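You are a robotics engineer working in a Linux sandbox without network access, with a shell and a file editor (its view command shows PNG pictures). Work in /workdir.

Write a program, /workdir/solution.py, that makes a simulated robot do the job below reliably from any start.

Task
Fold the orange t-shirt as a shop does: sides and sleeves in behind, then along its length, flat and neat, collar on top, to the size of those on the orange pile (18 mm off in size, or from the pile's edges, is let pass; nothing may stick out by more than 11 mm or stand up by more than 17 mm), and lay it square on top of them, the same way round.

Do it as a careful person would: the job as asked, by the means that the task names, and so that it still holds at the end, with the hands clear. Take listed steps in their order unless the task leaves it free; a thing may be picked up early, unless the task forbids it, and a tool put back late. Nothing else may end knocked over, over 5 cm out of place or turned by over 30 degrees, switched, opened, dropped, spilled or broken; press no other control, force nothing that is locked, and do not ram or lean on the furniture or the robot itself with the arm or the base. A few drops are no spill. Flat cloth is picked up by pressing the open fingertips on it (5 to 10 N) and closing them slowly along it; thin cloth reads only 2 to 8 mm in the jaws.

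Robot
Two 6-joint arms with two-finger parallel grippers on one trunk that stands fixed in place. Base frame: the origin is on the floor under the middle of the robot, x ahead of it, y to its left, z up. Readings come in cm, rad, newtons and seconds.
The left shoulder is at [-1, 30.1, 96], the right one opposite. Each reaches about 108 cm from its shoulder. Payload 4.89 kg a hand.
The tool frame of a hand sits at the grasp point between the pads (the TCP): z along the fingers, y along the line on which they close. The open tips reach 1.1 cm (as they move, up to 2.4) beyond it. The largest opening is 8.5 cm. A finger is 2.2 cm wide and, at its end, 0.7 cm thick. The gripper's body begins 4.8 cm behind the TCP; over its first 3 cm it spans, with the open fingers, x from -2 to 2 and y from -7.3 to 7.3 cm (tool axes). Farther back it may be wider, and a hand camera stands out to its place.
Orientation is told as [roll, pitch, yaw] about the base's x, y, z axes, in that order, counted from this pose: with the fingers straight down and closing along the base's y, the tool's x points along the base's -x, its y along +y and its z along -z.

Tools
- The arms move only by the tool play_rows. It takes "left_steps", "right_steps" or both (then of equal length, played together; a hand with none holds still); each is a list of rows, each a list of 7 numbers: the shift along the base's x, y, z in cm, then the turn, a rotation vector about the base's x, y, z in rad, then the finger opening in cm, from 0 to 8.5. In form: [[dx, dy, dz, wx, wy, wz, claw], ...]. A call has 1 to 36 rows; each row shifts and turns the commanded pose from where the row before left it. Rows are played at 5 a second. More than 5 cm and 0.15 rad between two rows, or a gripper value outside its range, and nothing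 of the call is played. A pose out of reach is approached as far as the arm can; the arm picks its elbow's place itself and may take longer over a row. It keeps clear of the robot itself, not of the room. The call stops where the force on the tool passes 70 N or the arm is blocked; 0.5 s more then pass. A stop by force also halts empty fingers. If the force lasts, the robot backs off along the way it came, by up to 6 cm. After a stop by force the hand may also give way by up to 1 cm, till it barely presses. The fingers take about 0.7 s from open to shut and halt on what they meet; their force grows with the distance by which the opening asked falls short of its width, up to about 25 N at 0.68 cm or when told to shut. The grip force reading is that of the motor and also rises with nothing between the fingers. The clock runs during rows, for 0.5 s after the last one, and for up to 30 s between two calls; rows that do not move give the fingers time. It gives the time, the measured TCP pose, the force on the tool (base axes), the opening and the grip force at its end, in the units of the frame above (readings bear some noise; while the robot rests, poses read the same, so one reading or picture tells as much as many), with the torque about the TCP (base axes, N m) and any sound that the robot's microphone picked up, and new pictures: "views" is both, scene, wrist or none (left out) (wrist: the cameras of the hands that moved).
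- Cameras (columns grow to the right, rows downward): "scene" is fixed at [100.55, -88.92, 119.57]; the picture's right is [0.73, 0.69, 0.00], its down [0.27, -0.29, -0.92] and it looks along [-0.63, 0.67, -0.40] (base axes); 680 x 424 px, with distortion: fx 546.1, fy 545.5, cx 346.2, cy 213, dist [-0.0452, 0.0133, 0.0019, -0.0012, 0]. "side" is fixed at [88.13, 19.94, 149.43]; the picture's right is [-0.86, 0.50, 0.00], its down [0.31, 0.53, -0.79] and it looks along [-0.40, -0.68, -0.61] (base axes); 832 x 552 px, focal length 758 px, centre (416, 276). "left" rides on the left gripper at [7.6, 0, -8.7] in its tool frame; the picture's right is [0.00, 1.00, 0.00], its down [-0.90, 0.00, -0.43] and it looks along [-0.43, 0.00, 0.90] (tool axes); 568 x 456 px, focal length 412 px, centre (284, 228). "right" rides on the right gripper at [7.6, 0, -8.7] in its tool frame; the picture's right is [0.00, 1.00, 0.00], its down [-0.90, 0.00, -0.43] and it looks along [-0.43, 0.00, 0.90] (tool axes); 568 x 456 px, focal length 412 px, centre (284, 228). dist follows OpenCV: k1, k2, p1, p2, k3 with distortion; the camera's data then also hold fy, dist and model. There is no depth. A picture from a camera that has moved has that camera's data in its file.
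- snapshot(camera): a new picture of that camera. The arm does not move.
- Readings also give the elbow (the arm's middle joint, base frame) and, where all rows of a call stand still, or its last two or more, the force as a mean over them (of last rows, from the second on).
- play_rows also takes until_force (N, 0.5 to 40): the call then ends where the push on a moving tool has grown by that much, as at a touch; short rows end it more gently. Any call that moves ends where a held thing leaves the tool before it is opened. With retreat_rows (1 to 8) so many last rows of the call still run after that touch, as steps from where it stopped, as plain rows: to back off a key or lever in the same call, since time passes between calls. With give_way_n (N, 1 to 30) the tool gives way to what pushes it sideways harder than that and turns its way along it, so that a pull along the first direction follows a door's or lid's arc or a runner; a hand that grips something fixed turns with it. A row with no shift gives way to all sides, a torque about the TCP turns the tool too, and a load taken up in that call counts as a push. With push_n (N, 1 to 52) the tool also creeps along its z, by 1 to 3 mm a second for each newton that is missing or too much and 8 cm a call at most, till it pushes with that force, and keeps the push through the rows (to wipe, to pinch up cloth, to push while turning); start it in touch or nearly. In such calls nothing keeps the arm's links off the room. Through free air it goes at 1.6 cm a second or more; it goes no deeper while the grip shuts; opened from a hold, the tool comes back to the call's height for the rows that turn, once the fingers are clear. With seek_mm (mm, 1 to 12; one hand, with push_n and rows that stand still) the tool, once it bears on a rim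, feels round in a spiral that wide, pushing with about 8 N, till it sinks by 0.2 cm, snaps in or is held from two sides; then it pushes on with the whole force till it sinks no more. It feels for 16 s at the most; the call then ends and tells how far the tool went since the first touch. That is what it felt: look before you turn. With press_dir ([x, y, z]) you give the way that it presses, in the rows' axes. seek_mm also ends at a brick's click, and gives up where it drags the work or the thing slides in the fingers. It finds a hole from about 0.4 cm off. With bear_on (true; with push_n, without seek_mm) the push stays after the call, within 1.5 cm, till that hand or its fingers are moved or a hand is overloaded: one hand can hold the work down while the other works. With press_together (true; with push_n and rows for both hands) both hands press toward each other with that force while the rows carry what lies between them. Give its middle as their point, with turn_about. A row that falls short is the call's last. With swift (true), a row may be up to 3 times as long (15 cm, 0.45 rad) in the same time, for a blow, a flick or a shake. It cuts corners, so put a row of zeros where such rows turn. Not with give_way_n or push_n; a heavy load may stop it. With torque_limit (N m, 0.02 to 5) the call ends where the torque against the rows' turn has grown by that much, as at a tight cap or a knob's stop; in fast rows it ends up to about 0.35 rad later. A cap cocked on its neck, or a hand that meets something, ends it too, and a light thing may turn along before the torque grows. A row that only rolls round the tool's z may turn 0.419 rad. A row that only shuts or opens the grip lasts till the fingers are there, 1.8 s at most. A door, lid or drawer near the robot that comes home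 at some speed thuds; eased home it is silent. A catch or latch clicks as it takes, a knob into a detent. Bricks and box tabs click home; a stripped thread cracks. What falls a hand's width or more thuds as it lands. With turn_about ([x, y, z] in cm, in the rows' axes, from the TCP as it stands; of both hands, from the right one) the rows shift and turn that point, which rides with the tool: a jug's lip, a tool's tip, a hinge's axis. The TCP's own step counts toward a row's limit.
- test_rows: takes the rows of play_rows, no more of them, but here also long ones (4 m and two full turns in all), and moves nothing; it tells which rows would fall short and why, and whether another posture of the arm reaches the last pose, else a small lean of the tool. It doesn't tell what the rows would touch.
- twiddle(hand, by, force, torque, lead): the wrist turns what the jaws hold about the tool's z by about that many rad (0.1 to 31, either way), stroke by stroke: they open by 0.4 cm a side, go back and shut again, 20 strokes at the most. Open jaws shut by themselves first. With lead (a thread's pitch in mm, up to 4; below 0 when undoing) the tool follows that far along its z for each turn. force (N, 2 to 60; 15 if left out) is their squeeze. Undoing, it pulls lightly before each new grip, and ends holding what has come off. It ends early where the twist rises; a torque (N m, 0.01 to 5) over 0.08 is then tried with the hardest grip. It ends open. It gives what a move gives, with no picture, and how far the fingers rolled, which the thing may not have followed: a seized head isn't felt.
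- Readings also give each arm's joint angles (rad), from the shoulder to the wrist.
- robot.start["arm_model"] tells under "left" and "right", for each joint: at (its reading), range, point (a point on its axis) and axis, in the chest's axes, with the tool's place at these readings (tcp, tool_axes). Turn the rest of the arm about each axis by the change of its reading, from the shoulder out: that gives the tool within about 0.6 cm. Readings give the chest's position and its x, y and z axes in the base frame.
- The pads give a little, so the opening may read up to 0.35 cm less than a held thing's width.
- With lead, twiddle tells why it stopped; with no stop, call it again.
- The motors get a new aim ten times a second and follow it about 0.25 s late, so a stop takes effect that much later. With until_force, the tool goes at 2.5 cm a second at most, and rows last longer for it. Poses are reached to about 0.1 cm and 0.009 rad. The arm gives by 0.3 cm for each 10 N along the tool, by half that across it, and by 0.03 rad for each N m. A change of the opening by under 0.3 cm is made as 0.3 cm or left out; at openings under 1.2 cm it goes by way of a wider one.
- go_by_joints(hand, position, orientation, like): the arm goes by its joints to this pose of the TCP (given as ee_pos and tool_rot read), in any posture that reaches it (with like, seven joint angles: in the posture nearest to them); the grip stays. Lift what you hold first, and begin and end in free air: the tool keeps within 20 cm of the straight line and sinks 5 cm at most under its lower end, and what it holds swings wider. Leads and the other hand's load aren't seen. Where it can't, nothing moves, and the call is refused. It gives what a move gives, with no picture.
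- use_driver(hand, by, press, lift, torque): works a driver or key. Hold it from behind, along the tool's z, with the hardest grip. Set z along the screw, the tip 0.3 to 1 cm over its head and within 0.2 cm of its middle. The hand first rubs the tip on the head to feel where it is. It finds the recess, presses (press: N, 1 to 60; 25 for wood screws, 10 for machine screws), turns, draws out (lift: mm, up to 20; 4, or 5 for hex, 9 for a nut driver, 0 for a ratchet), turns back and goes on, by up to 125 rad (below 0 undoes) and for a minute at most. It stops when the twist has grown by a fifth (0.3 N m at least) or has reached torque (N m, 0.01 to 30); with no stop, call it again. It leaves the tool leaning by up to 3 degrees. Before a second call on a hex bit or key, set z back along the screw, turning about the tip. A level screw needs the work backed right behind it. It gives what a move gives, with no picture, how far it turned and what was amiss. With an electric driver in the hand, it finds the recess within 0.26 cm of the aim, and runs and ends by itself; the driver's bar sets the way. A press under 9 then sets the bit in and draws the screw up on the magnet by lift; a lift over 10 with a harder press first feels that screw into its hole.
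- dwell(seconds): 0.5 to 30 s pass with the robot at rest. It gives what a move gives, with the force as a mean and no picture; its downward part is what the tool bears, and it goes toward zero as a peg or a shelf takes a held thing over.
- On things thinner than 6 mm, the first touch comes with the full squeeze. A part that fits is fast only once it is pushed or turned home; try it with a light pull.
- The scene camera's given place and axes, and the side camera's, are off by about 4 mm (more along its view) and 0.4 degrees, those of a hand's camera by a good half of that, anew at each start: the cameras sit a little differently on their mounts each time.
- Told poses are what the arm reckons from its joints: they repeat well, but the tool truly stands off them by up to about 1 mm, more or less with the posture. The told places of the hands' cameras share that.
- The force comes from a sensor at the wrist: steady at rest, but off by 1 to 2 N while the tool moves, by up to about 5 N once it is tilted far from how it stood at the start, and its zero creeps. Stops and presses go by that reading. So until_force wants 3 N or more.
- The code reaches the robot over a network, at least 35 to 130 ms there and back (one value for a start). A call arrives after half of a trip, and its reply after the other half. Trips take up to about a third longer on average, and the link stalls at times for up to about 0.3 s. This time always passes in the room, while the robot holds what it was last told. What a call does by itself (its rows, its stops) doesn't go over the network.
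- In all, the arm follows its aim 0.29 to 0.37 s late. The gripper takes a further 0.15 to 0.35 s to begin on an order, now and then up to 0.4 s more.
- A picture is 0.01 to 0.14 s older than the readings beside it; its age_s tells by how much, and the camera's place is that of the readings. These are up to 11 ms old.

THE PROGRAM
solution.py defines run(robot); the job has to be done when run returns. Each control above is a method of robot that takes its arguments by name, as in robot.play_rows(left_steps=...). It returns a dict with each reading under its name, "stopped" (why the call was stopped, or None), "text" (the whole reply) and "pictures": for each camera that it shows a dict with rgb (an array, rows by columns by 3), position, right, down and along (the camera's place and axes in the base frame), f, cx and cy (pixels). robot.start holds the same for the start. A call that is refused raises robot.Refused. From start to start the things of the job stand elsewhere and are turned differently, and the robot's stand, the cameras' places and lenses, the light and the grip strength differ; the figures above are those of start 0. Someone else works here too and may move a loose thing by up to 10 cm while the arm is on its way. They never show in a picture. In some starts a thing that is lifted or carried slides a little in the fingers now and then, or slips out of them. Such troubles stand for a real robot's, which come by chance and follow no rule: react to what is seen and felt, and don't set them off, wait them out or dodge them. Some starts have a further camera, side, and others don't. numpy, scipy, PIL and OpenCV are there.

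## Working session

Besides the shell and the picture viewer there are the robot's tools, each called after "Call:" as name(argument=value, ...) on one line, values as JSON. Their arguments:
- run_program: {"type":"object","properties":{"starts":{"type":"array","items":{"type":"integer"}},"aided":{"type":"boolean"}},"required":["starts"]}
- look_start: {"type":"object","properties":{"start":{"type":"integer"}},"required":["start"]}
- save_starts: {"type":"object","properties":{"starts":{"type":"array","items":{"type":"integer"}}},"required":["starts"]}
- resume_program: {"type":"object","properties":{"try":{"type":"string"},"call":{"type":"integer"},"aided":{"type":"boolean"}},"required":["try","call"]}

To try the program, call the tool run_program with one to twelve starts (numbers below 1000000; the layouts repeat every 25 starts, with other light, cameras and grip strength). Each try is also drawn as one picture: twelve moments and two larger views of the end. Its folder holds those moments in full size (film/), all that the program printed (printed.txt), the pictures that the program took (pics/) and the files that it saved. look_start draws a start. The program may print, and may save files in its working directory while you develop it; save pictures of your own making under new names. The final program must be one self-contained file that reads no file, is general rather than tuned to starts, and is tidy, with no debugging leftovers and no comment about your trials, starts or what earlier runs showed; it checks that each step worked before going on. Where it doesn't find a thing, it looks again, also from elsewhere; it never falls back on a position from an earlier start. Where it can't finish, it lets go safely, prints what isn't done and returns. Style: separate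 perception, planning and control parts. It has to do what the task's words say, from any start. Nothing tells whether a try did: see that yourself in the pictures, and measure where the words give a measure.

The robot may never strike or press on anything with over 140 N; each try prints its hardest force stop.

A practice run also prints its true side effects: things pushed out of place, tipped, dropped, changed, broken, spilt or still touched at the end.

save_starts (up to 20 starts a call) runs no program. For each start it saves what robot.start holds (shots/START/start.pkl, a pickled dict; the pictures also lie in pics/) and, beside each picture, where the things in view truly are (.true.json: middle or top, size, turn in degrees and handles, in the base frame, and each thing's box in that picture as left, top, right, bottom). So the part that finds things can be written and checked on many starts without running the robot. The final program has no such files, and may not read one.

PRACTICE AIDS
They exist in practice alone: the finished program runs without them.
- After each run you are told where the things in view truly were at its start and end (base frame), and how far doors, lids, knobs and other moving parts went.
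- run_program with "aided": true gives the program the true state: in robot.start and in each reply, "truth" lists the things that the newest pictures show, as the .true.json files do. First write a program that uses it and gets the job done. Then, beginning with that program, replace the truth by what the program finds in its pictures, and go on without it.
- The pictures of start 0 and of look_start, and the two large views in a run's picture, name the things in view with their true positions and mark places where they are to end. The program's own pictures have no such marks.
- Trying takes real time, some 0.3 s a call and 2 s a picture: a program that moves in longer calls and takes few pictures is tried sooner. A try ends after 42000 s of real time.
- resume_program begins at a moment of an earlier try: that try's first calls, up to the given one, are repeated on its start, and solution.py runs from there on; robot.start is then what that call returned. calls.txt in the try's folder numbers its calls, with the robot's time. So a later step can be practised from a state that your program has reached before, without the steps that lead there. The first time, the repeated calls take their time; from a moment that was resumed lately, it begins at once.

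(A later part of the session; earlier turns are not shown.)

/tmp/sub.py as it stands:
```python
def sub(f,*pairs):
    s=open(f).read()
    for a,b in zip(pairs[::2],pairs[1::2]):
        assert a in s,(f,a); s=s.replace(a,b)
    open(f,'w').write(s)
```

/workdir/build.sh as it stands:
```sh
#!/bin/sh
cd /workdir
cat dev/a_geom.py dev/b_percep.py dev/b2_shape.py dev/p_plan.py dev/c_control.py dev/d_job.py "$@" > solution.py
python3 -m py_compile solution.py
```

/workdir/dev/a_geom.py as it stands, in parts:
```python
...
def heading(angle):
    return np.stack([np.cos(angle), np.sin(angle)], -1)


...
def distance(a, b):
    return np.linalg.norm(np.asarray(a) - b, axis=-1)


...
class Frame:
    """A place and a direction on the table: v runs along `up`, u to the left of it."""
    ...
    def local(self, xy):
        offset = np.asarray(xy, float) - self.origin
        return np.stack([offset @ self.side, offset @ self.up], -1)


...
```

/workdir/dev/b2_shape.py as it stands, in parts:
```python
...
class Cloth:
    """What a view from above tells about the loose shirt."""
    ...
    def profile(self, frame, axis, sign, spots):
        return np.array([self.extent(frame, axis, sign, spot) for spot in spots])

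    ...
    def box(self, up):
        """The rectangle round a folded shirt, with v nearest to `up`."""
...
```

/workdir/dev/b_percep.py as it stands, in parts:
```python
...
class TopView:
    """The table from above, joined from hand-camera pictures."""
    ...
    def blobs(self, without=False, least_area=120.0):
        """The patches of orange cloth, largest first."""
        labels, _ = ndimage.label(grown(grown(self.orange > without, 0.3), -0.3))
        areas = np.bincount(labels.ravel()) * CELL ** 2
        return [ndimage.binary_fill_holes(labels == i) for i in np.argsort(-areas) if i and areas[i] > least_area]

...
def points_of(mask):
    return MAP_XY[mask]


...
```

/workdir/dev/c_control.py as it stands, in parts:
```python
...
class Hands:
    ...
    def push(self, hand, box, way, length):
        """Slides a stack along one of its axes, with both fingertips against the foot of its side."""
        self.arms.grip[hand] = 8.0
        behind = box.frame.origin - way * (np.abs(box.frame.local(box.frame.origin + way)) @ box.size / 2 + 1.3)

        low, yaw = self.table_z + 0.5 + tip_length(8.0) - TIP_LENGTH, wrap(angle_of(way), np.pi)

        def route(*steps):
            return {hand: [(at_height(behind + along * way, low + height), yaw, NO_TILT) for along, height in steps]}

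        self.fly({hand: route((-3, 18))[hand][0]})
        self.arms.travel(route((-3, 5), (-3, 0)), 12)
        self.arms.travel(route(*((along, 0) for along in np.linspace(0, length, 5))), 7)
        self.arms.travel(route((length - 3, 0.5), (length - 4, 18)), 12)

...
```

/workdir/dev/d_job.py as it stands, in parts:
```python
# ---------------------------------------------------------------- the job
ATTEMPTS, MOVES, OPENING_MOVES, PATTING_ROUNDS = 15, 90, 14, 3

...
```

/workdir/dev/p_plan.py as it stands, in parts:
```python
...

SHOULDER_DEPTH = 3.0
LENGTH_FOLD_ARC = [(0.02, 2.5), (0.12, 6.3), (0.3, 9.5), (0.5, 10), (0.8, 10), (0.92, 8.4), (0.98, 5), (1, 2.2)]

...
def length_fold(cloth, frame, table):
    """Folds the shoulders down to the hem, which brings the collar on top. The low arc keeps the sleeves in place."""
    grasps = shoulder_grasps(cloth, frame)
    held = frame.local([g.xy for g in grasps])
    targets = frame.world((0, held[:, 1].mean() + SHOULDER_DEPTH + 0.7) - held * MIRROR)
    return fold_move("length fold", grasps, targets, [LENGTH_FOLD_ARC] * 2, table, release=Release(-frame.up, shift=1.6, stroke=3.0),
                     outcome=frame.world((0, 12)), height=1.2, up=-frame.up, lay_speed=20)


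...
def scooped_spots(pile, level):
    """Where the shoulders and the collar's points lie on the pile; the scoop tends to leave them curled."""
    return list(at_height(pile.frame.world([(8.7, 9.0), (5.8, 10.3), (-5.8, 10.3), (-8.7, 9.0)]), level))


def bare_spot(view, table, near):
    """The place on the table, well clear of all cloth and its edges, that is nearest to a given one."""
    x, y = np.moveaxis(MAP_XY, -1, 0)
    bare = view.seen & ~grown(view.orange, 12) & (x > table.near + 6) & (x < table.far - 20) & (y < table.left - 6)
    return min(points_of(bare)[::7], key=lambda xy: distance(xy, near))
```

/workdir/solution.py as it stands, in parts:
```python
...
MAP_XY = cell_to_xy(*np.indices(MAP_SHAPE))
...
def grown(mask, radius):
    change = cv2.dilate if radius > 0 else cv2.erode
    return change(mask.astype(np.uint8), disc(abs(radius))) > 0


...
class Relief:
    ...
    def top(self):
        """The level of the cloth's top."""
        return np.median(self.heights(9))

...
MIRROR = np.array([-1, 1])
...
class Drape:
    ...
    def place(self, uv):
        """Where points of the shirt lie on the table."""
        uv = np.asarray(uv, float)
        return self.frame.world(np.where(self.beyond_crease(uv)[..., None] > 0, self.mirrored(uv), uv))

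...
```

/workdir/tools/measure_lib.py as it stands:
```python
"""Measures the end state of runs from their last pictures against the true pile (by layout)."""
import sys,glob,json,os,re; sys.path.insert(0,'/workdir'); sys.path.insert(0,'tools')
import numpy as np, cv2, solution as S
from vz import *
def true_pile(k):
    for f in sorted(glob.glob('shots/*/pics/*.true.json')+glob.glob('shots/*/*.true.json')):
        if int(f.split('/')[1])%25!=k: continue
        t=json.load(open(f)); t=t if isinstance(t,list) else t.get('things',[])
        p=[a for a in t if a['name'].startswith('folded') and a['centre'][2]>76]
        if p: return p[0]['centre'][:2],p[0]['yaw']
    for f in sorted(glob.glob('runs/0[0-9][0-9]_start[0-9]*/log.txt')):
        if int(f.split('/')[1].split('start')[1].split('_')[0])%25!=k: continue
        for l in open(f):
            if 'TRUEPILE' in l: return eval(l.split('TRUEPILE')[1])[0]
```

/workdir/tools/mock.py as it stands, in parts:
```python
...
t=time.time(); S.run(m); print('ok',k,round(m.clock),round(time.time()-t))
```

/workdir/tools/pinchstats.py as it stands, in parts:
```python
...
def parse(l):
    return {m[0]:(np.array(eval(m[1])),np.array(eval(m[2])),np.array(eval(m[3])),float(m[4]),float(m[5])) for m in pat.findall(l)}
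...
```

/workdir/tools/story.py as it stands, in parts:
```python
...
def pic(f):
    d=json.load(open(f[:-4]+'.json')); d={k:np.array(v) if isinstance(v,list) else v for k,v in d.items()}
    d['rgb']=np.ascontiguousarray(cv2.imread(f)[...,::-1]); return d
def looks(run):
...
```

```bash
cd /workdir && mkdir -p old/final_048 && cp solution.py old/final_048/ && cp -r dev old/final_048/ && python3 tools/measure.py runs/048_start* 2>&1 | tail -40; grep -h -i "force" runs/048_start*/printed.txt | head
```

```text
311 size [21.8 24.4] turn -0.6 edges(L,R,collar,fold) median [ 0.1  0.1 -0.6 -0.8] max [ 0.4  0.4 -0.1 -0. ] own stick 0.3 top 80.1 peak 80.7
313 size [20.4 23.8] turn -0.5 edges(L,R,collar,fold) median [-1.2  0.  -0.7 -1.6] max [-0.9  0.2 -0.3 -0.3] own stick 0.2 top 80.1 peak 80.8
314 size [20.9 23.9] turn 0.8 edges(L,R,collar,fold) median [ 0.2 -0.8 -1.  -0.2] max [ 0.7 -0.5 -0.5  0. ] own stick 0.4 top 80.1 peak 80.7
315 size [21.4 23.8] turn 1.6 edges(L,R,collar,fold) median [ 0.4 -0.5 -1.7  0.1] max [ 0.7 -0.3 -0.9  0.3] own stick 0.3 top 80.2 peak 80.7
316 size [20.1 23.9] turn 0.6 edges(L,R,collar,fold) median [-0.9 -0.5 -2.  -0.5] max [-0.7 -0.3 -0.8  0.4] own stick 0.2 top 80.0 peak 80.7
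317 size [20.6 24. ] turn 1.2 edges(L,R,collar,fold) median [-0.1 -0.8 -0.5 -1.1] max [ 0.3 -0.5 -0.1 -0.2] own stick 0.6 top 80.3 peak 80.9
318 size [20.1 24. ] turn 1.8 edges(L,R,collar,fold) median [-0.7 -0.7 -1.9  0.6] max [-0.3 -0.4 -0.9  0.7] own stick 0.2 top 80.0 peak 80.8
319 size [21.1 24. ] turn -0.3 edges(L,R,collar,fold) median [-0.7  0.2 -1.2 -2.4] max [-0.2  0.5 -0.2 -0.2] own stick 0.4 top 80.2 peak 80.9
320 size [21.2 24.5] turn -1.5 edges(L,R,collar,fold) median [-0.5  0.1 -1.1 -1.2] max [ 0.5  0.8 -0.2  0.5] own stick 0.7 top 80.2 peak 80.9
321 size [20.3 23.9] turn -0.5 edges(L,R,collar,fold) median [-1.  -0.3 -0.4 -1.3] max [-0.7 -0.1  0.3 -0.8] own stick 0.3 top 80.1 peak 80.7
322 size [20.9 23.7] turn -1.6 edges(L,R,collar,fold) median [-0.1 -0.5 -1.4  0.3] max [ 0.1 -0.1 -0.9  0.4] own stick 0.1 top 80.0 peak 80.7
323 size [20.9 24. ] turn -0.7 edges(L,R,collar,fold) median [-0.5 -0.2 -1.5 -1.9] max [ 0.2  0.2 -0.8  0.5] own stick 0.5 top 80.2 peak 80.8
```

View /workdir/view/m.jpg

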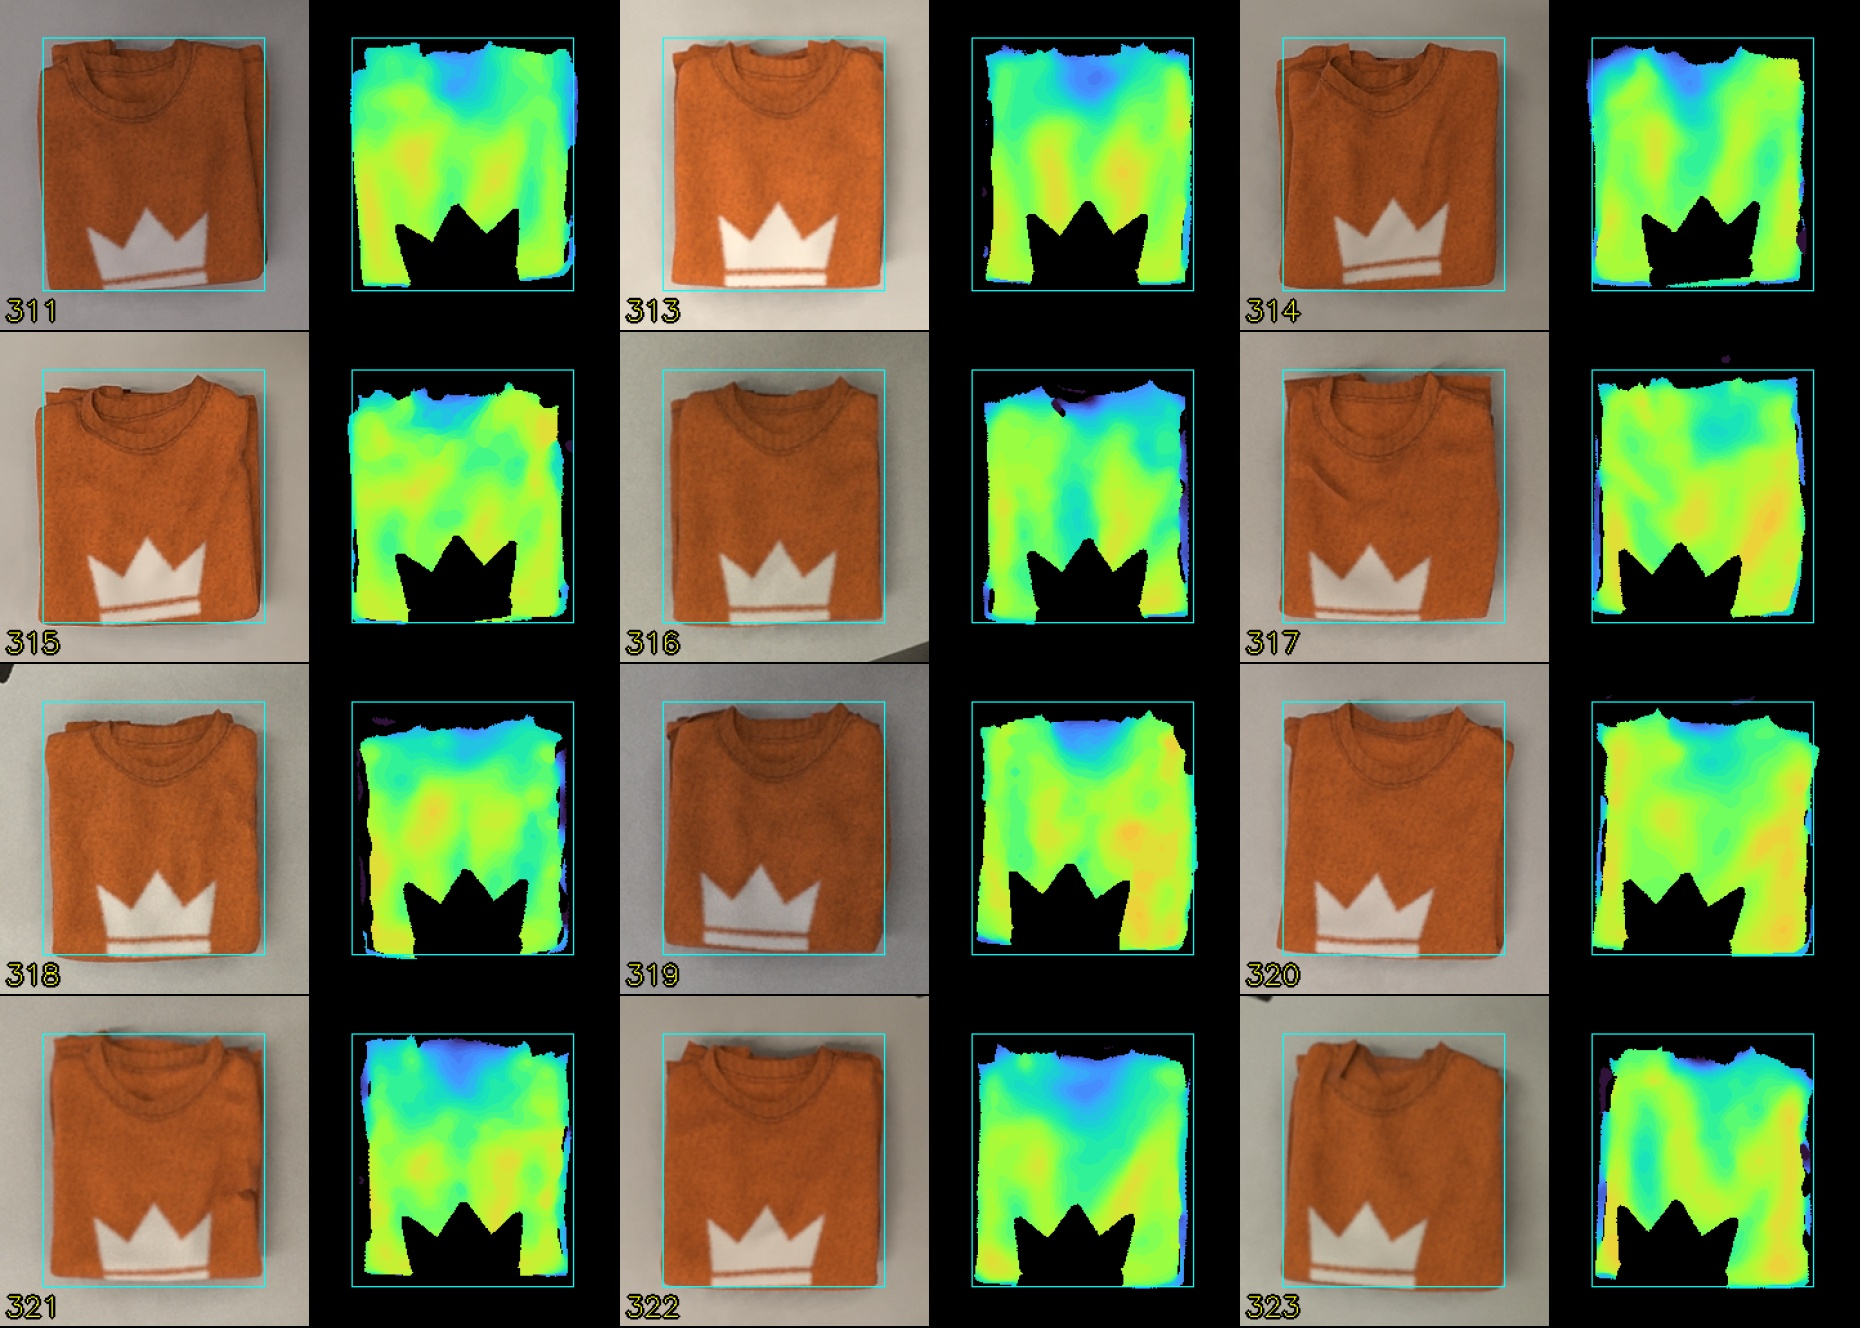

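View /workdir/runs/048_start314/film.png

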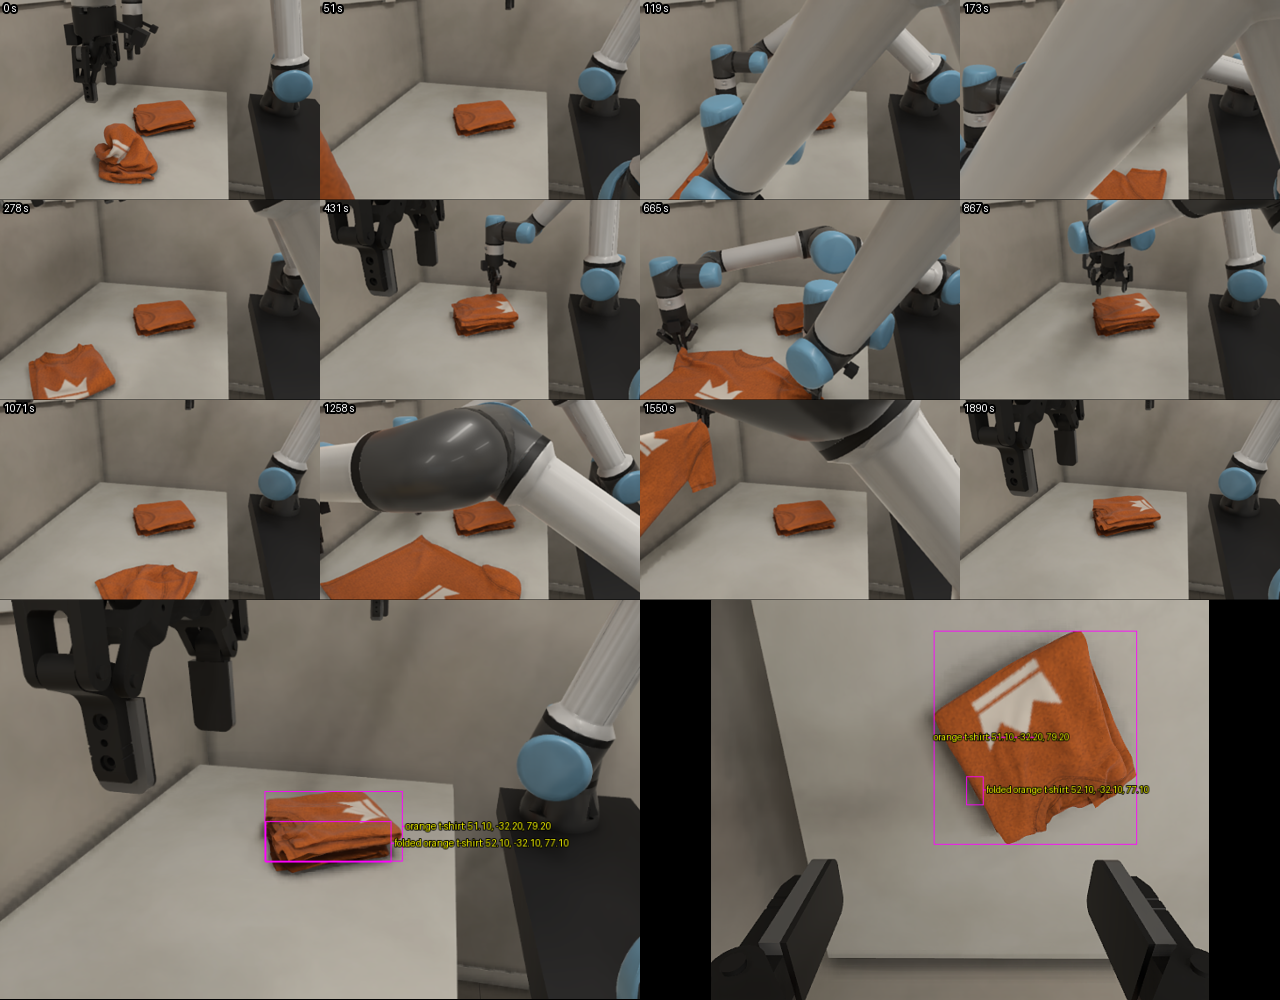

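```bash
cd /workdir && cat tools/story.py; head -30 runs/048_start314/calls.txt; grep -c . runs/048_start314/calls.txt; grep -h -i -E "left the tool|thud|blocked|short|refus" runs/048_start*/calls.txt | head
```

```text
"""The looks of a clean run, rebuilt from its pictures; prints call times between them."""
import sys,glob,json,os; sys.path.insert(0,'/workdir'); sys.path.insert(0,'tools')
import numpy as np, cv2, solution as S
from vz import *
def pic(f):
    d=json.load(open(f[:-4]+'.json')); d={k:np.array(v) if isinstance(v,list) else v for k,v in d.items()}
    d['rgb']=np.ascontiguousarray(cv2.imread(f)[...,::-1]); return d
def looks(run):
    calls=[(int(l.split()[0]),float(l.split()[1]),l.split()[3]) for l in open(run+'/calls.txt')]
    fs=sorted([f for f in glob.glob(run+'/pics/*.png') if not os.path.basename(f).startswith('000')],key=lambda f:int(os.path.basename(f).split('_')[0]))
    sn=[c for c in calls if c[2]=='snapshot']; assert len(sn)==len(fs),(len(sn),len(fs))
    i=0; last=0
    while i<len(fs):
        n=4 if 'left' in fs[i] else 1
        yield sn[i+n-1][0],fs[i:i+n],[round(b[1]-a[1],1) for a,b in zip(calls[max(last-1,0):],calls[max(last-1,0)+1:sn[i][0]-1])]
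        last=sn[i+n-1][0]; i+=n
if __name__=='__main__':
    run=sys.argv[1]; k=0
    for call,fs,d in looks(run):
        if len(fs)==4:
            k+=1; v=S.TopView([pic(f) for f in fs],74.7); cv2.imwrite(f'{run}/raw{k:02d}_c{call}.png',v.rgb[...,::-1])
        if len(d)>1 or len(fs)==4: print('look' if len(fs)==4 else 'pile',k,'call',call,len(d),d)
1 2.8 s play_rows
2 3.0 s snapshot
3 3.1 s snapshot
4 4.7 s play_rows
5 4.8 s snapshot
6 5.0 s snapshot
7 8.5 s play_rows
8 13.6 s play_rows
9 16.1 s play_rows
10 19.3 s play_rows
11 22.8 s play_rows
12 25.1 s play_rows
13 27.4 s play_rows
14 27.5 s snapshot
15 29.9 s play_rows
16 30.1 s snapshot
17 30.2 s snapshot
18 31.9 s play_rows
19 32.0 s snapshot
20 32.1 s snapshot
21 35.8 s play_rows
22 39.1 s play_rows
23 41.7 s play_rows
24 43.1 s play_rows
25 45.6 s play_rows
26 51.4 s play_rows
27 56.6 s play_rows
28 58.5 s play_rows
29 60.9 s play_rows
30 64.7 s play_rows
819
```

```bash
cd /workdir && for n in 311 314 315 321 322; do echo == $n; python3 tools/story.py runs/048_start$n > runs/048_start$n/story.txt; grep -c look runs/048_start$n/story.txt; done; for d in runs/048_start*; do echo $d $(ls -lt --time-style=+%H:%M $d/pics | awk 'NR==2{print $6}') $(ls -ltr --time-style=+%H:%M $d/pics | awk 'NR==2{print $6}') $(stat -c %y $d/film.png | cut -c12-16) $(stat -c %y $d/solution.py | cut -c12-16); done; cat tools/piles.py
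```

```text
== 311
29
== 314
38
== 315
20
== 321
14
== 322
20
runs/048_start311 00:00 00:00 00:00 12:11
runs/048_start313 00:00 00:00 00:00 12:11
runs/048_start314 00:00 00:00 00:00 12:11
runs/048_start315 00:00 00:00 00:00 12:11
runs/048_start316 00:00 00:00 00:00 12:11
runs/048_start317 00:00 00:00 00:00 12:11
runs/048_start318 00:00 00:00 00:00 12:11
runs/048_start319 00:00 00:00 00:00 12:11
runs/048_start320 00:00 00:00 00:00 12:11
runs/048_start321 00:00 00:00 00:00 12:11
runs/048_start322 00:00 00:00 00:00 12:11
runs/048_start323 00:00 00:00 00:00 12:11
import sys; sys.path.insert(0,'tools')
from story import *
import measure_lib as M
ims=[]
for run in sys.argv[2:]:
    n=int(run.split('start')[1]); c,yaw=M.true_pile(n%25); F=S.Frame(c,S.heading(np.radians(yaw+90))); ax=np.arange(-16,16,.125); xy=F.world(np.stack(np.meshgrid(-ax,-ax),-1))
    L=list(looks(run))
    for i,(call,fs,d) in enumerate(L):
        if len(fs)==4 and i>2 and any(len(x[1])==1 for x in L[i+1:i+4]):
            v=S.TopView([pic(f) for f in fs],75.2); b=v.blobs(S.distance(S.MAP_XY,c)<16)[0]; bx=S.box_round(b); sc=1 if bx.size.max()<32 else 1.7
            r,cc=S.xy_to_cell(bx.frame.world(sc*np.stack(np.meshgrid(-ax,-ax),-1)))
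            ims.append(label(cv2.remap(v.rgb,cc.astype(np.float32),r.astype(np.float32),cv2.INTER_CUBIC),f'{n} c{call} {bx.size.round(1)}'))
        if len(fs)==1 and i>2 and len(L[i-1][1])==1:
            p=pic(fs[0])
            if abs(p['position'][1]-c[1])<1.6 and (len(d)>3 or i==len(L)-1):
                a=cv2.remap(p['rgb'],S.project(p,S.at_height(xy,79.4)),None,cv2.INTER_CUBIC); cv2.rectangle(a,(128-86,128-98),(128+86,128+98),(0,255,255),1)
                ims.append(label(a,f'{n} c{call}'))
save('view/m.jpg',tile(ims,int(sys.argv[1]),256))
```

```bash
cd /workdir && python3 tools/piles.py 8 runs/048_start311 runs/048_start314 runs/048_start315 runs/048_start322
```

```text
(no output)
```

View /workdir/view/m.jpg

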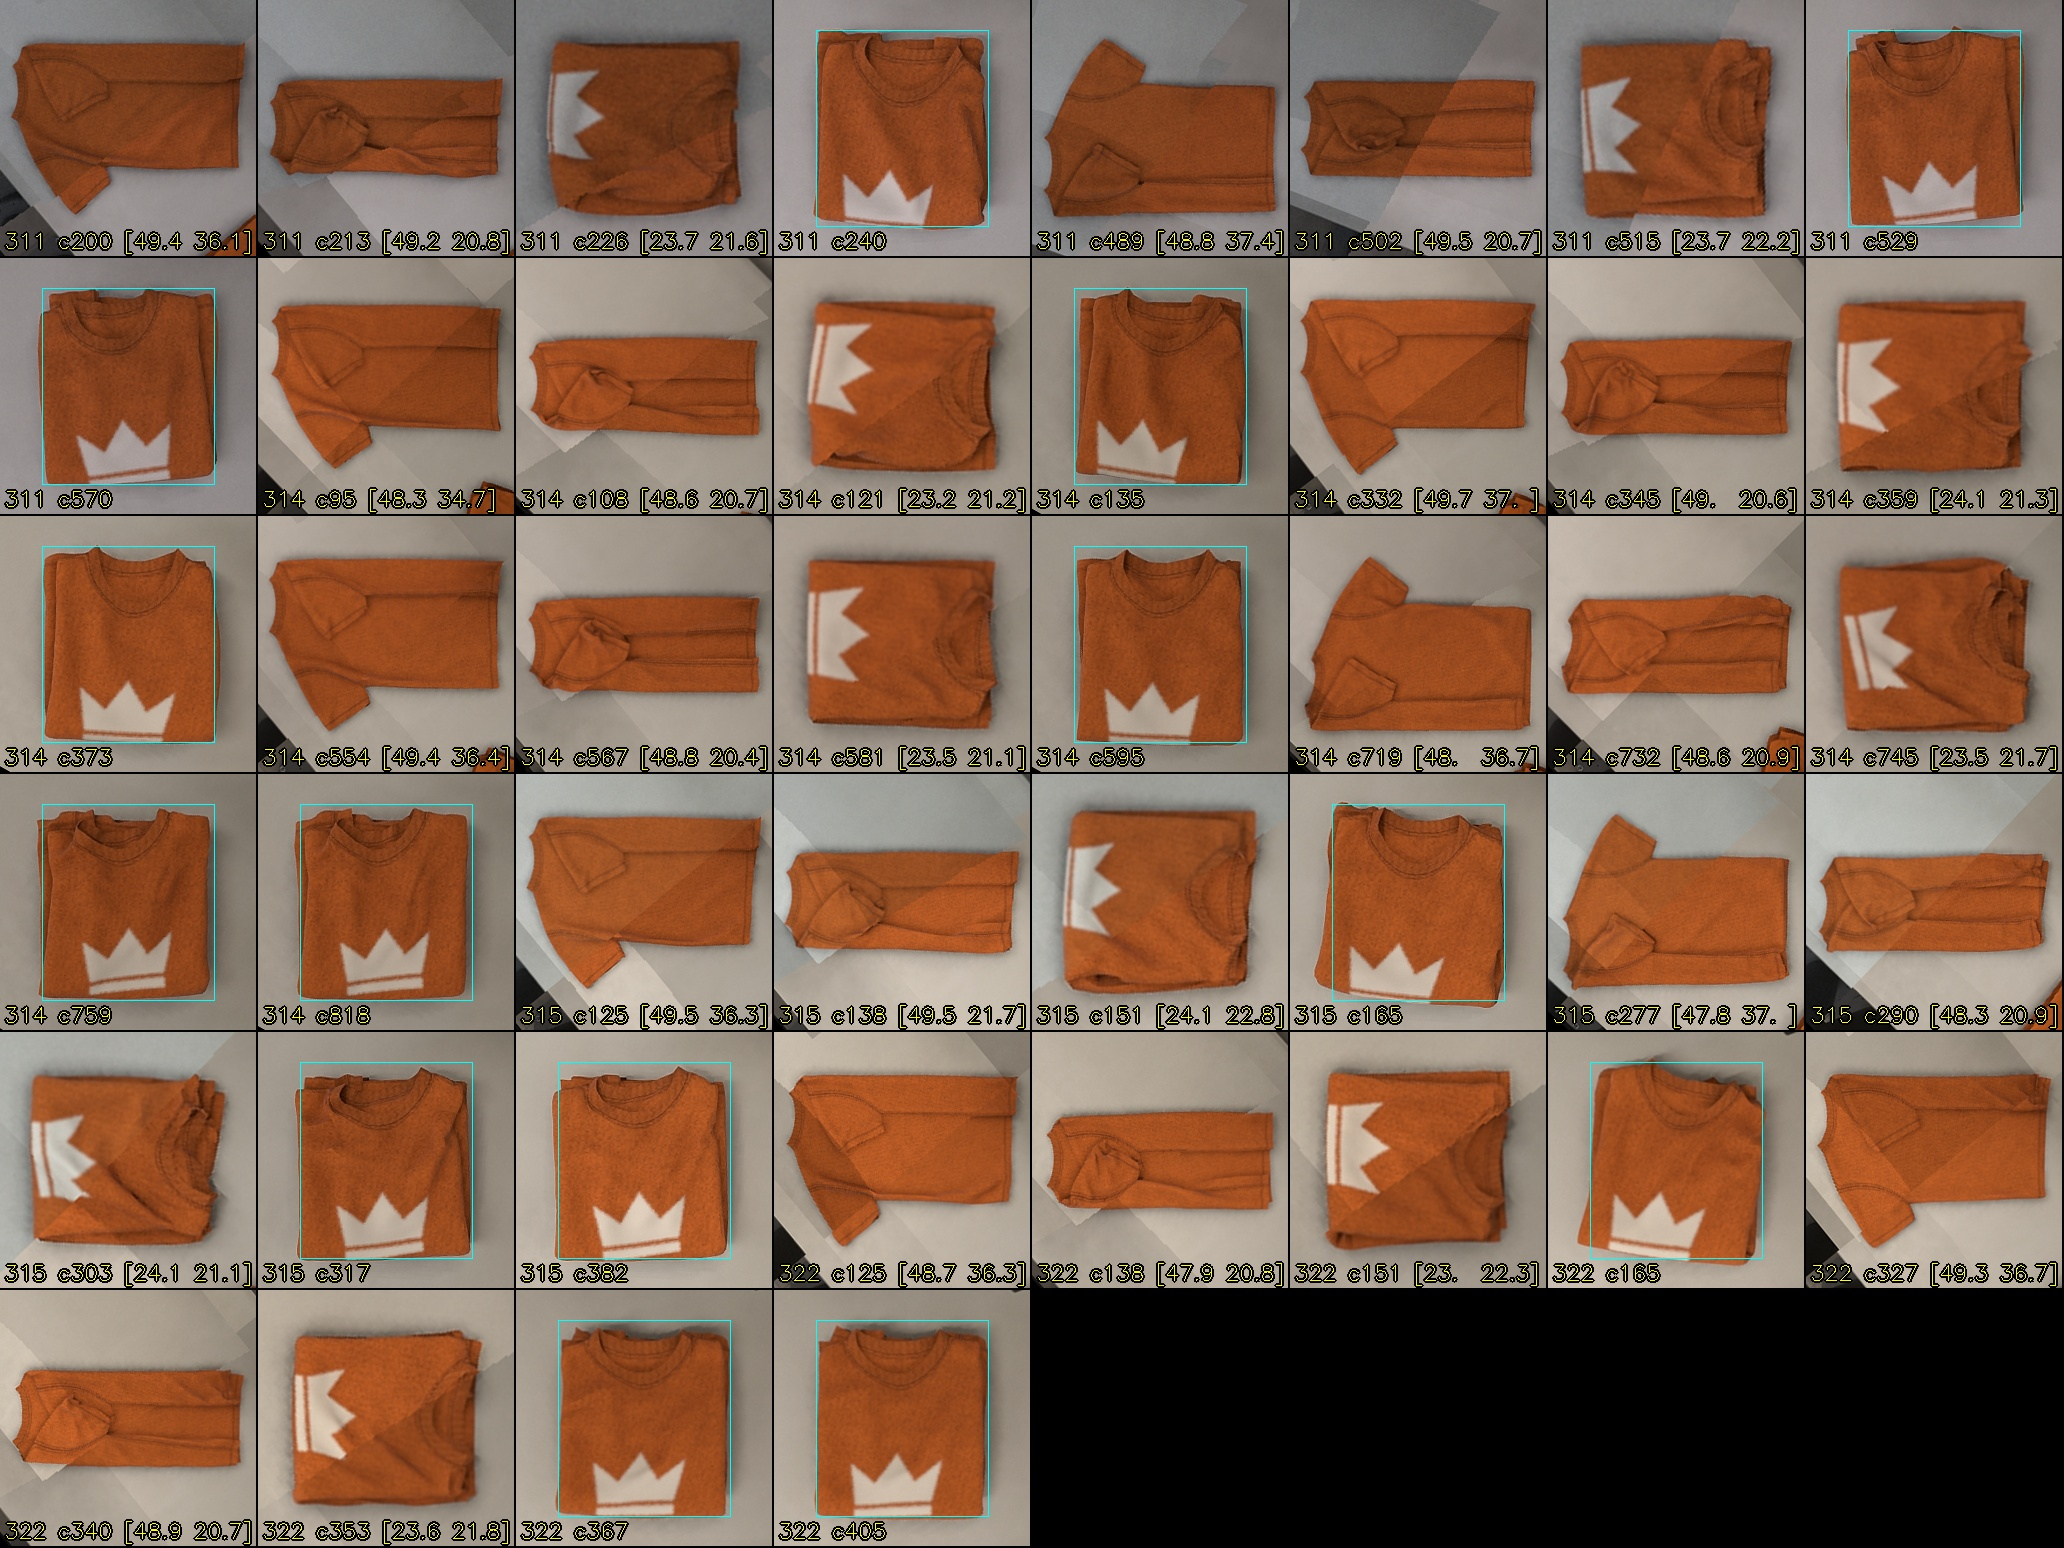

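```bash
cd /workdir && cat > tools/jut.py <<'E'
import sys; sys.path.insert(0,'tools')
from story import *
import measure_lib as M
for run in sys.argv[1:]:
    n=int(run.split('start')[1]); c,yaw=M.true_pile(n%25); F=S.Frame(c,S.heading(np.radians(yaw+90)))
    L=list(looks(run))
    for i,(call,fs,d) in enumerate(L):
        if len(fs)==1 and i>2 and len(L[i-1][1])==1:
            p=pic(fs[0])
            if abs(p['position'][1]-c[1])<1.6:
                v=S.TopView([p],79.4); b=min(v.blobs(),key=lambda b:S.distance(S.points_of(b),c).min()); cl=S.Cloth(v,b)
                if len(cl.print_points)==0 and (v.pale&(S.distance(S.MAP_XY,c)<8)).sum()<50: continue
                f=cl.box(F.up).frame; loc=f.local(cl.points)
                j=[(sg*loc[:,ax]).max()-np.median(sg*cl.profile(f,ax,sg,np.arange(-8,9))) for ax,sg in ((0,1),(0,-1),(1,1))]
                pr=cl.profile(f,1,1,np.arange(-8,9,2))-loc[:,1].max()
                print(n,call,'last' if i==len(L)-1 else '    ','ptp',np.ptp(loc,axis=0).round(1),'jut',np.round(j,2),'collar end',pr.round(1).tolist())
E
python3 tools/jut.py runs/048_start*
```

```text
311 240      ptp [21.5 24.8] jut [0.52 0.17 1.02] collar end [-1.2, -1.0, -1.1, -1.4, -1.2, -0.6, -0.3, -0.4, 0.0]
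311 320      ptp [21.4 24.9] jut [0.4  0.13 0.96] collar end [-1.1, -1.0, -1.0, -1.1, -1.2, -0.6, -0.3, -0.2, 0.0]
311 529      ptp [22.1 24.5] jut [0.16 0.27 0.84] collar end [-1.2, -0.6, -0.2, -0.0, -1.4, -1.8, -1.7, -0.3, -0.9]
311 570 last ptp [22.4 24.5] jut [0.34 0.25 0.56] collar end [-0.9, -0.6, -0.4, 0.0, -1.4, -1.0, -0.2, -0.5, -0.6]
313 193      ptp [20.7 23.8] jut [0.26 0.27 0.59] collar end [-0.5, -0.2, -0.1, -1.5, -1.5, -1.4, -0.4, -0.8, -0.7]
313 228 last ptp [20.7 23.8] jut [0.24 0.09 0.53] collar end [-0.5, -0.2, -0.1, -0.8, -1.2, -1.2, -0.4, -0.6, -0.4]
314 135      ptp [21.4 24.7] jut [0.62 0.34 1.09] collar end [-1.3, -1.1, -1.0, -1.8, -1.8, -1.4, 0.0, -0.8, -1.0]
314 206      ptp [21.5 24.3] jut [0.24 0.4  0.88] collar end [-0.5, -0.3, -0.6, -1.3, -1.2, -1.3, -0.1, -0.6, -1.0]
314 373      ptp [22.  24.7] jut [0.06 0.22 0.93] collar end [-1.8, -0.6, -1.1, -1.8, -1.8, -1.2, 0.0, -0.7, -0.8]
314 408      ptp [21.9 24.7] jut [0.08 0.15 1.03] collar end [-1.7, -0.6, -1.2, -1.8, -1.7, -1.2, 0.0, -0.7, -0.8]
314 595      ptp [20.9 24.3] jut [0.43 0.11 0.92] collar end [-1.3, -0.1, -0.8, -1.2, -1.6, -1.1, 0.0, -0.8, -0.9]
314 621      ptp [20.9 24.6] jut [0.37 0.09 1.12] collar end [-1.5, -0.1, -1.0, -1.4, -1.7, -1.1, 0.0, -0.8, -1.1]
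314 759      ptp [21.6 23.7] jut [0.34 0.38 0.43] collar end [-0.6, -0.3, -0.1, -1.4, -1.4, -0.8, -0.1, -0.3, -0.4]
314 818 last ptp [21.6 23.9] jut [0.34 0.37 0.68] collar end [-0.9, -0.5, -0.1, -1.6, -1.4, -0.7, 0.0, -0.2, -0.5]
315 165      ptp [23.7 24.2] jut [1.   0.75 1.  ] collar end [-1.7, -1.0, -0.7, -1.5, -1.7, -1.2, -0.5, -0.2, -0.2]
315 317      ptp [21.7 23.6] jut [0.33 0.1  0.86] collar end [-0.9, -0.3, -0.5, -1.3, -1.4, -1.0, -0.6, -0.9, -0.8]
315 382 last ptp [21.8 23.8] jut [0.26 0.11 0.67] collar end [-1.0, -0.0, -0.5, -1.2, -1.3, -0.9, -0.5, -0.7, -0.7]
316 149      ptp [20.5 23.6] jut [0.13 0.24 1.01] collar end [-0.6, -0.7, -1.1, -1.4, -1.4, -0.9, -0.3, -0.9, -1.2]
316 190 last ptp [20.3 23.9] jut [0.08 0.16 1.03] collar end [-0.7, 0.0, -0.9, -1.3, -1.4, -1.1, -0.3, -1.0, -1.3]
317 194      ptp [21.3 23.6] jut [0.5  0.22 0.58] collar end [-0.8, -0.7, 0.0, -0.6, -1.0, -0.9, -0.0, -0.5, -0.4]
317 235 last ptp [21.5 24. ] jut [0.65 0.28 0.37] collar end [-0.5, -0.4, 0.0, -0.6, -0.9, -0.5, -0.1, -0.2, -0.5]
318 134      ptp [20.8 24. ] jut [0.26 0.59 0.83] collar end [-0.7, -0.3, -0.6, -1.1, -1.2, -1.1, -0.8, -0.9, -0.9]
318 187 last ptp [20.5 24. ] jut [0.22 0.23 0.66] collar end [-0.3, 0.0, -0.5, -1.1, -1.1, -0.7, -0.7, -0.7, -0.6]
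319 179      ptp [21.7 23.8] jut [0.44 0.1  1.04] collar end [-1.5, 0.0, -0.8, -1.8, -1.8, -1.9, -0.6, -0.9, -1.2]
319 250 last ptp [21.7 24. ] jut [0.45 0.24 1.01] collar end [-1.0, 0.0, -1.0, -1.5, -1.5, -1.5, -0.6, -0.8, -1.1]
320 179      ptp [22.5 24.6] jut [0.91 0.52 1.11] collar end [-2.1, -0.4, -1.1, -1.7, -1.8, -1.2, -0.2, -0.2, -1.1]
320 229 last ptp [22.4 24.5] jut [0.71 0.49 0.9 ] collar end [-1.6, -0.1, -0.7, -1.3, -1.7, -1.3, -0.2, -0.2, -1.1]
321 200      ptp [20.8 23.7] jut [0.42 0.24 0.55] collar end [-1.3, -0.4, -1.0, -0.7, -0.6, -0.4, -0.6, -0.0, -0.2]
321 262 last ptp [20.7 23.9] jut [0.31 0.14 0.73] collar end [-1.5, -0.6, -1.3, -0.9, -0.7, -0.6, -0.7, 0.0, -0.4]
322 165      ptp [22.2 24.8] jut [0.86 0.11 1.66] collar end [-2.2, -1.8, -1.7, -2.1, -1.9, -1.1, 0.0, -0.8, -1.0]
322 212      ptp [22.2 24.8] jut [0.66 0.28 1.2 ] collar end [-2.0, -1.0, -1.5, -1.7, -1.7, -1.2, 0.0, -0.8, -1.1]
322 367      ptp [21.3 23.5] jut [0.31 0.12 0.3 ] collar end [-0.2, -0.2, -0.1, -1.0, -1.1, -0.8, -0.1, -0.1, -0.4]
322 405 last ptp [21.2 23.7] jut [0.09 0.15 0.29] collar end [-0.4, -0.2, -0.2, -0.9, -1.1, -0.4, -0.2, -0.2, 0.0]
323 165      ptp [21.6 24. ] jut [0.48 0.4  1.09] collar end [-1.6, -1.2, -0.2, -1.7, -1.5, -1.2, -0.1, -0.4, -0.6]
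323 206 last ptp [21.6 24. ] jut [0.53 0.22 0.7 ] collar end [-1.5, -0.9, -0.1, -1.4, -1.5, -1.1, 0.0, -0.3, -0.2]
```

```bash
cd /workdir && python3 - <<'E'
import sys; sys.path.insert(0,'/tmp')
from sub import sub
sub('dev/d_job.py', '= 15, 90, 14, 3', '= 15, 75, 14, 3')
sub('dev/p_plan.py', 'SHOULDER_DEPTH + 0.7) - held * MIRROR)', 'SHOULDER_DEPTH + COLLAR_RISE) - held * MIRROR)',
 'SHOULDER_DEPTH = 3.0\n', 'SHOULDER_DEPTH, COLLAR_RISE = 3.0, 1.2\n',
 '"""Folds the shoulders down to the hem, which brings the collar on top. The low arc keeps the sleeves in place."""',
 '"""Folds the shoulders over till the collar\'s points lie level with the hem. The low arc keeps the sleeves in place."""',
 '"""Where the shoulders and the collar\'s points lie on the pile; the scoop tends to leave them curled."""',
 '"""Where the parts that the scoop has pinched, the shoulders and the collar\'s points, lie on the pile."""',
'''    x, y = np.moveaxis(MAP_XY, -1, 0)
    bare = view.seen & ~grown(view.orange, 12) & (x > table.near + 6) & (x < table.far - 20) & (y < table.left - 6)
    return min(points_of(bare)[::7], key=lambda xy: distance(xy, near))
''','''    spots = points_of(view.seen & ~grown(view.orange, 12))
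    inner = np.clip(spots, (table.near + 6, -np.inf), (table.far - 20, table.left - 6))
    return spots[(distance(spots, near) + 10 * distance(spots, inner)).argmin()]
''')
sub('dev/c_control.py','''@ box.size / 2 + 1.3)

''','''@ box.size / 2 + 1.3)
''')
E
./build.sh; awk 'length>140' solution.py; diff old/final_048/solution.py solution.py
python3 - <<'E'
import ast,re
s=open('/workdir/solution.py').read(); t=ast.parse(s)
names=set()
for n in ast.walk(t):
    if isinstance(n,(ast.FunctionDef,ast.ClassDef)): names.add(n.name)
for n in t.body:
    if isinstance(n,ast.Assign):
        for x in ast.walk(n.targets[0]):
            if isinstance(x,ast.Name): names.add(x.id)
    if isinstance(n,(ast.Import,ast.ImportFrom)):
        for a in n.names: names.add(a.asname or a.name)
print('unused',[n for n in names if len(re.findall(r'\b'+n+r'\b',s))<2])
for f in ast.walk(t):
    if isinstance(f,ast.FunctionDef):
        st={x.id for x in ast.walk(f) if isinstance(x,ast.Name) and isinstance(x.ctx,ast.Store)}|{a.arg for a in f.args.args}
        ld={x.id for x in ast.walk(f) if isinstance(x,ast.Name) and isinstance(x.ctx,ast.Load)}
        if st-ld-{'_','self'}: print(f.name,st-ld-{'_','self'})
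E
grep -n -E "open\(|truth|imwrite|pickle|print\(" solution.py
for k in 0 6 8 12; do (timeout 400 python3 tools/mock.py $k > /tmp/mock$k.txt 2>&1 &) ; done; sleep 100; tail -n 3 /tmp/mock{0,6,8,12}.txt
```

```text
1109c1109
< SHOULDER_DEPTH = 3.0
---
> SHOULDER_DEPTH, COLLAR_RISE = 3.0, 1.2
1139c1139
<     """Folds the shoulders down to the hem, which brings the collar on top. The low arc keeps the sleeves in place."""
---
>     """Folds the shoulders over till the collar's points lie level with the hem. The low arc keeps the sleeves in place."""
1142c1142
<     targets = frame.world((0, held[:, 1].mean() + SHOULDER_DEPTH + 0.7) - held * MIRROR)
---
>     targets = frame.world((0, held[:, 1].mean() + SHOULDER_DEPTH + COLLAR_RISE) - held * MIRROR)
1176c1176
<     """Where the shoulders and the collar's points lie on the pile; the scoop tends to leave them curled."""
---
>     """Where the parts that the scoop has pinched, the shoulders and the collar's points, lie on the pile."""
1182,1184c1182,1184
<     x, y = np.moveaxis(MAP_XY, -1, 0)
<     bare = view.seen & ~grown(view.orange, 12) & (x > table.near + 6) & (x < table.far - 20) & (y < table.left - 6)
<     return min(points_of(bare)[::7], key=lambda xy: distance(xy, near))
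---
>     spots = points_of(view.seen & ~grown(view.orange, 12))
>     inner = np.clip(spots, (table.near + 6, -np.inf), (table.far - 20, table.left - 6))
>     return spots[(distance(spots, near) + 10 * distance(spots, inner)).argmin()]
1408d1407
< 
1480c1479
< ATTEMPTS, MOVES, OPENING_MOVES, PATTING_ROUNDS = 15, 90, 14, 3
---
> ATTEMPTS, MOVES, OPENING_MOVES, PATTING_ROUNDS = 15, 75, 14, 3
unused []
1730:                print(f"Attempt {number} fell short: {mishap}.")
1748:    print(f"The job is not done as asked: {'; '.join(undone)}." if undone else "The shirt lies folded on the pile.")
==> /tmp/mock0.txt <==
The shirt lies folded on the pile.
ok 0 358 36

==> /tmp/mock6.txt <==
The shirt lies folded on the pile.
ok 6 275 37

==> /tmp/mock8.txt <==
The shirt lies folded on the pile.
ok 8 272 35

==> /tmp/mock12.txt <==
The shirt lies folded on the pile.
ok 12 280 24
```

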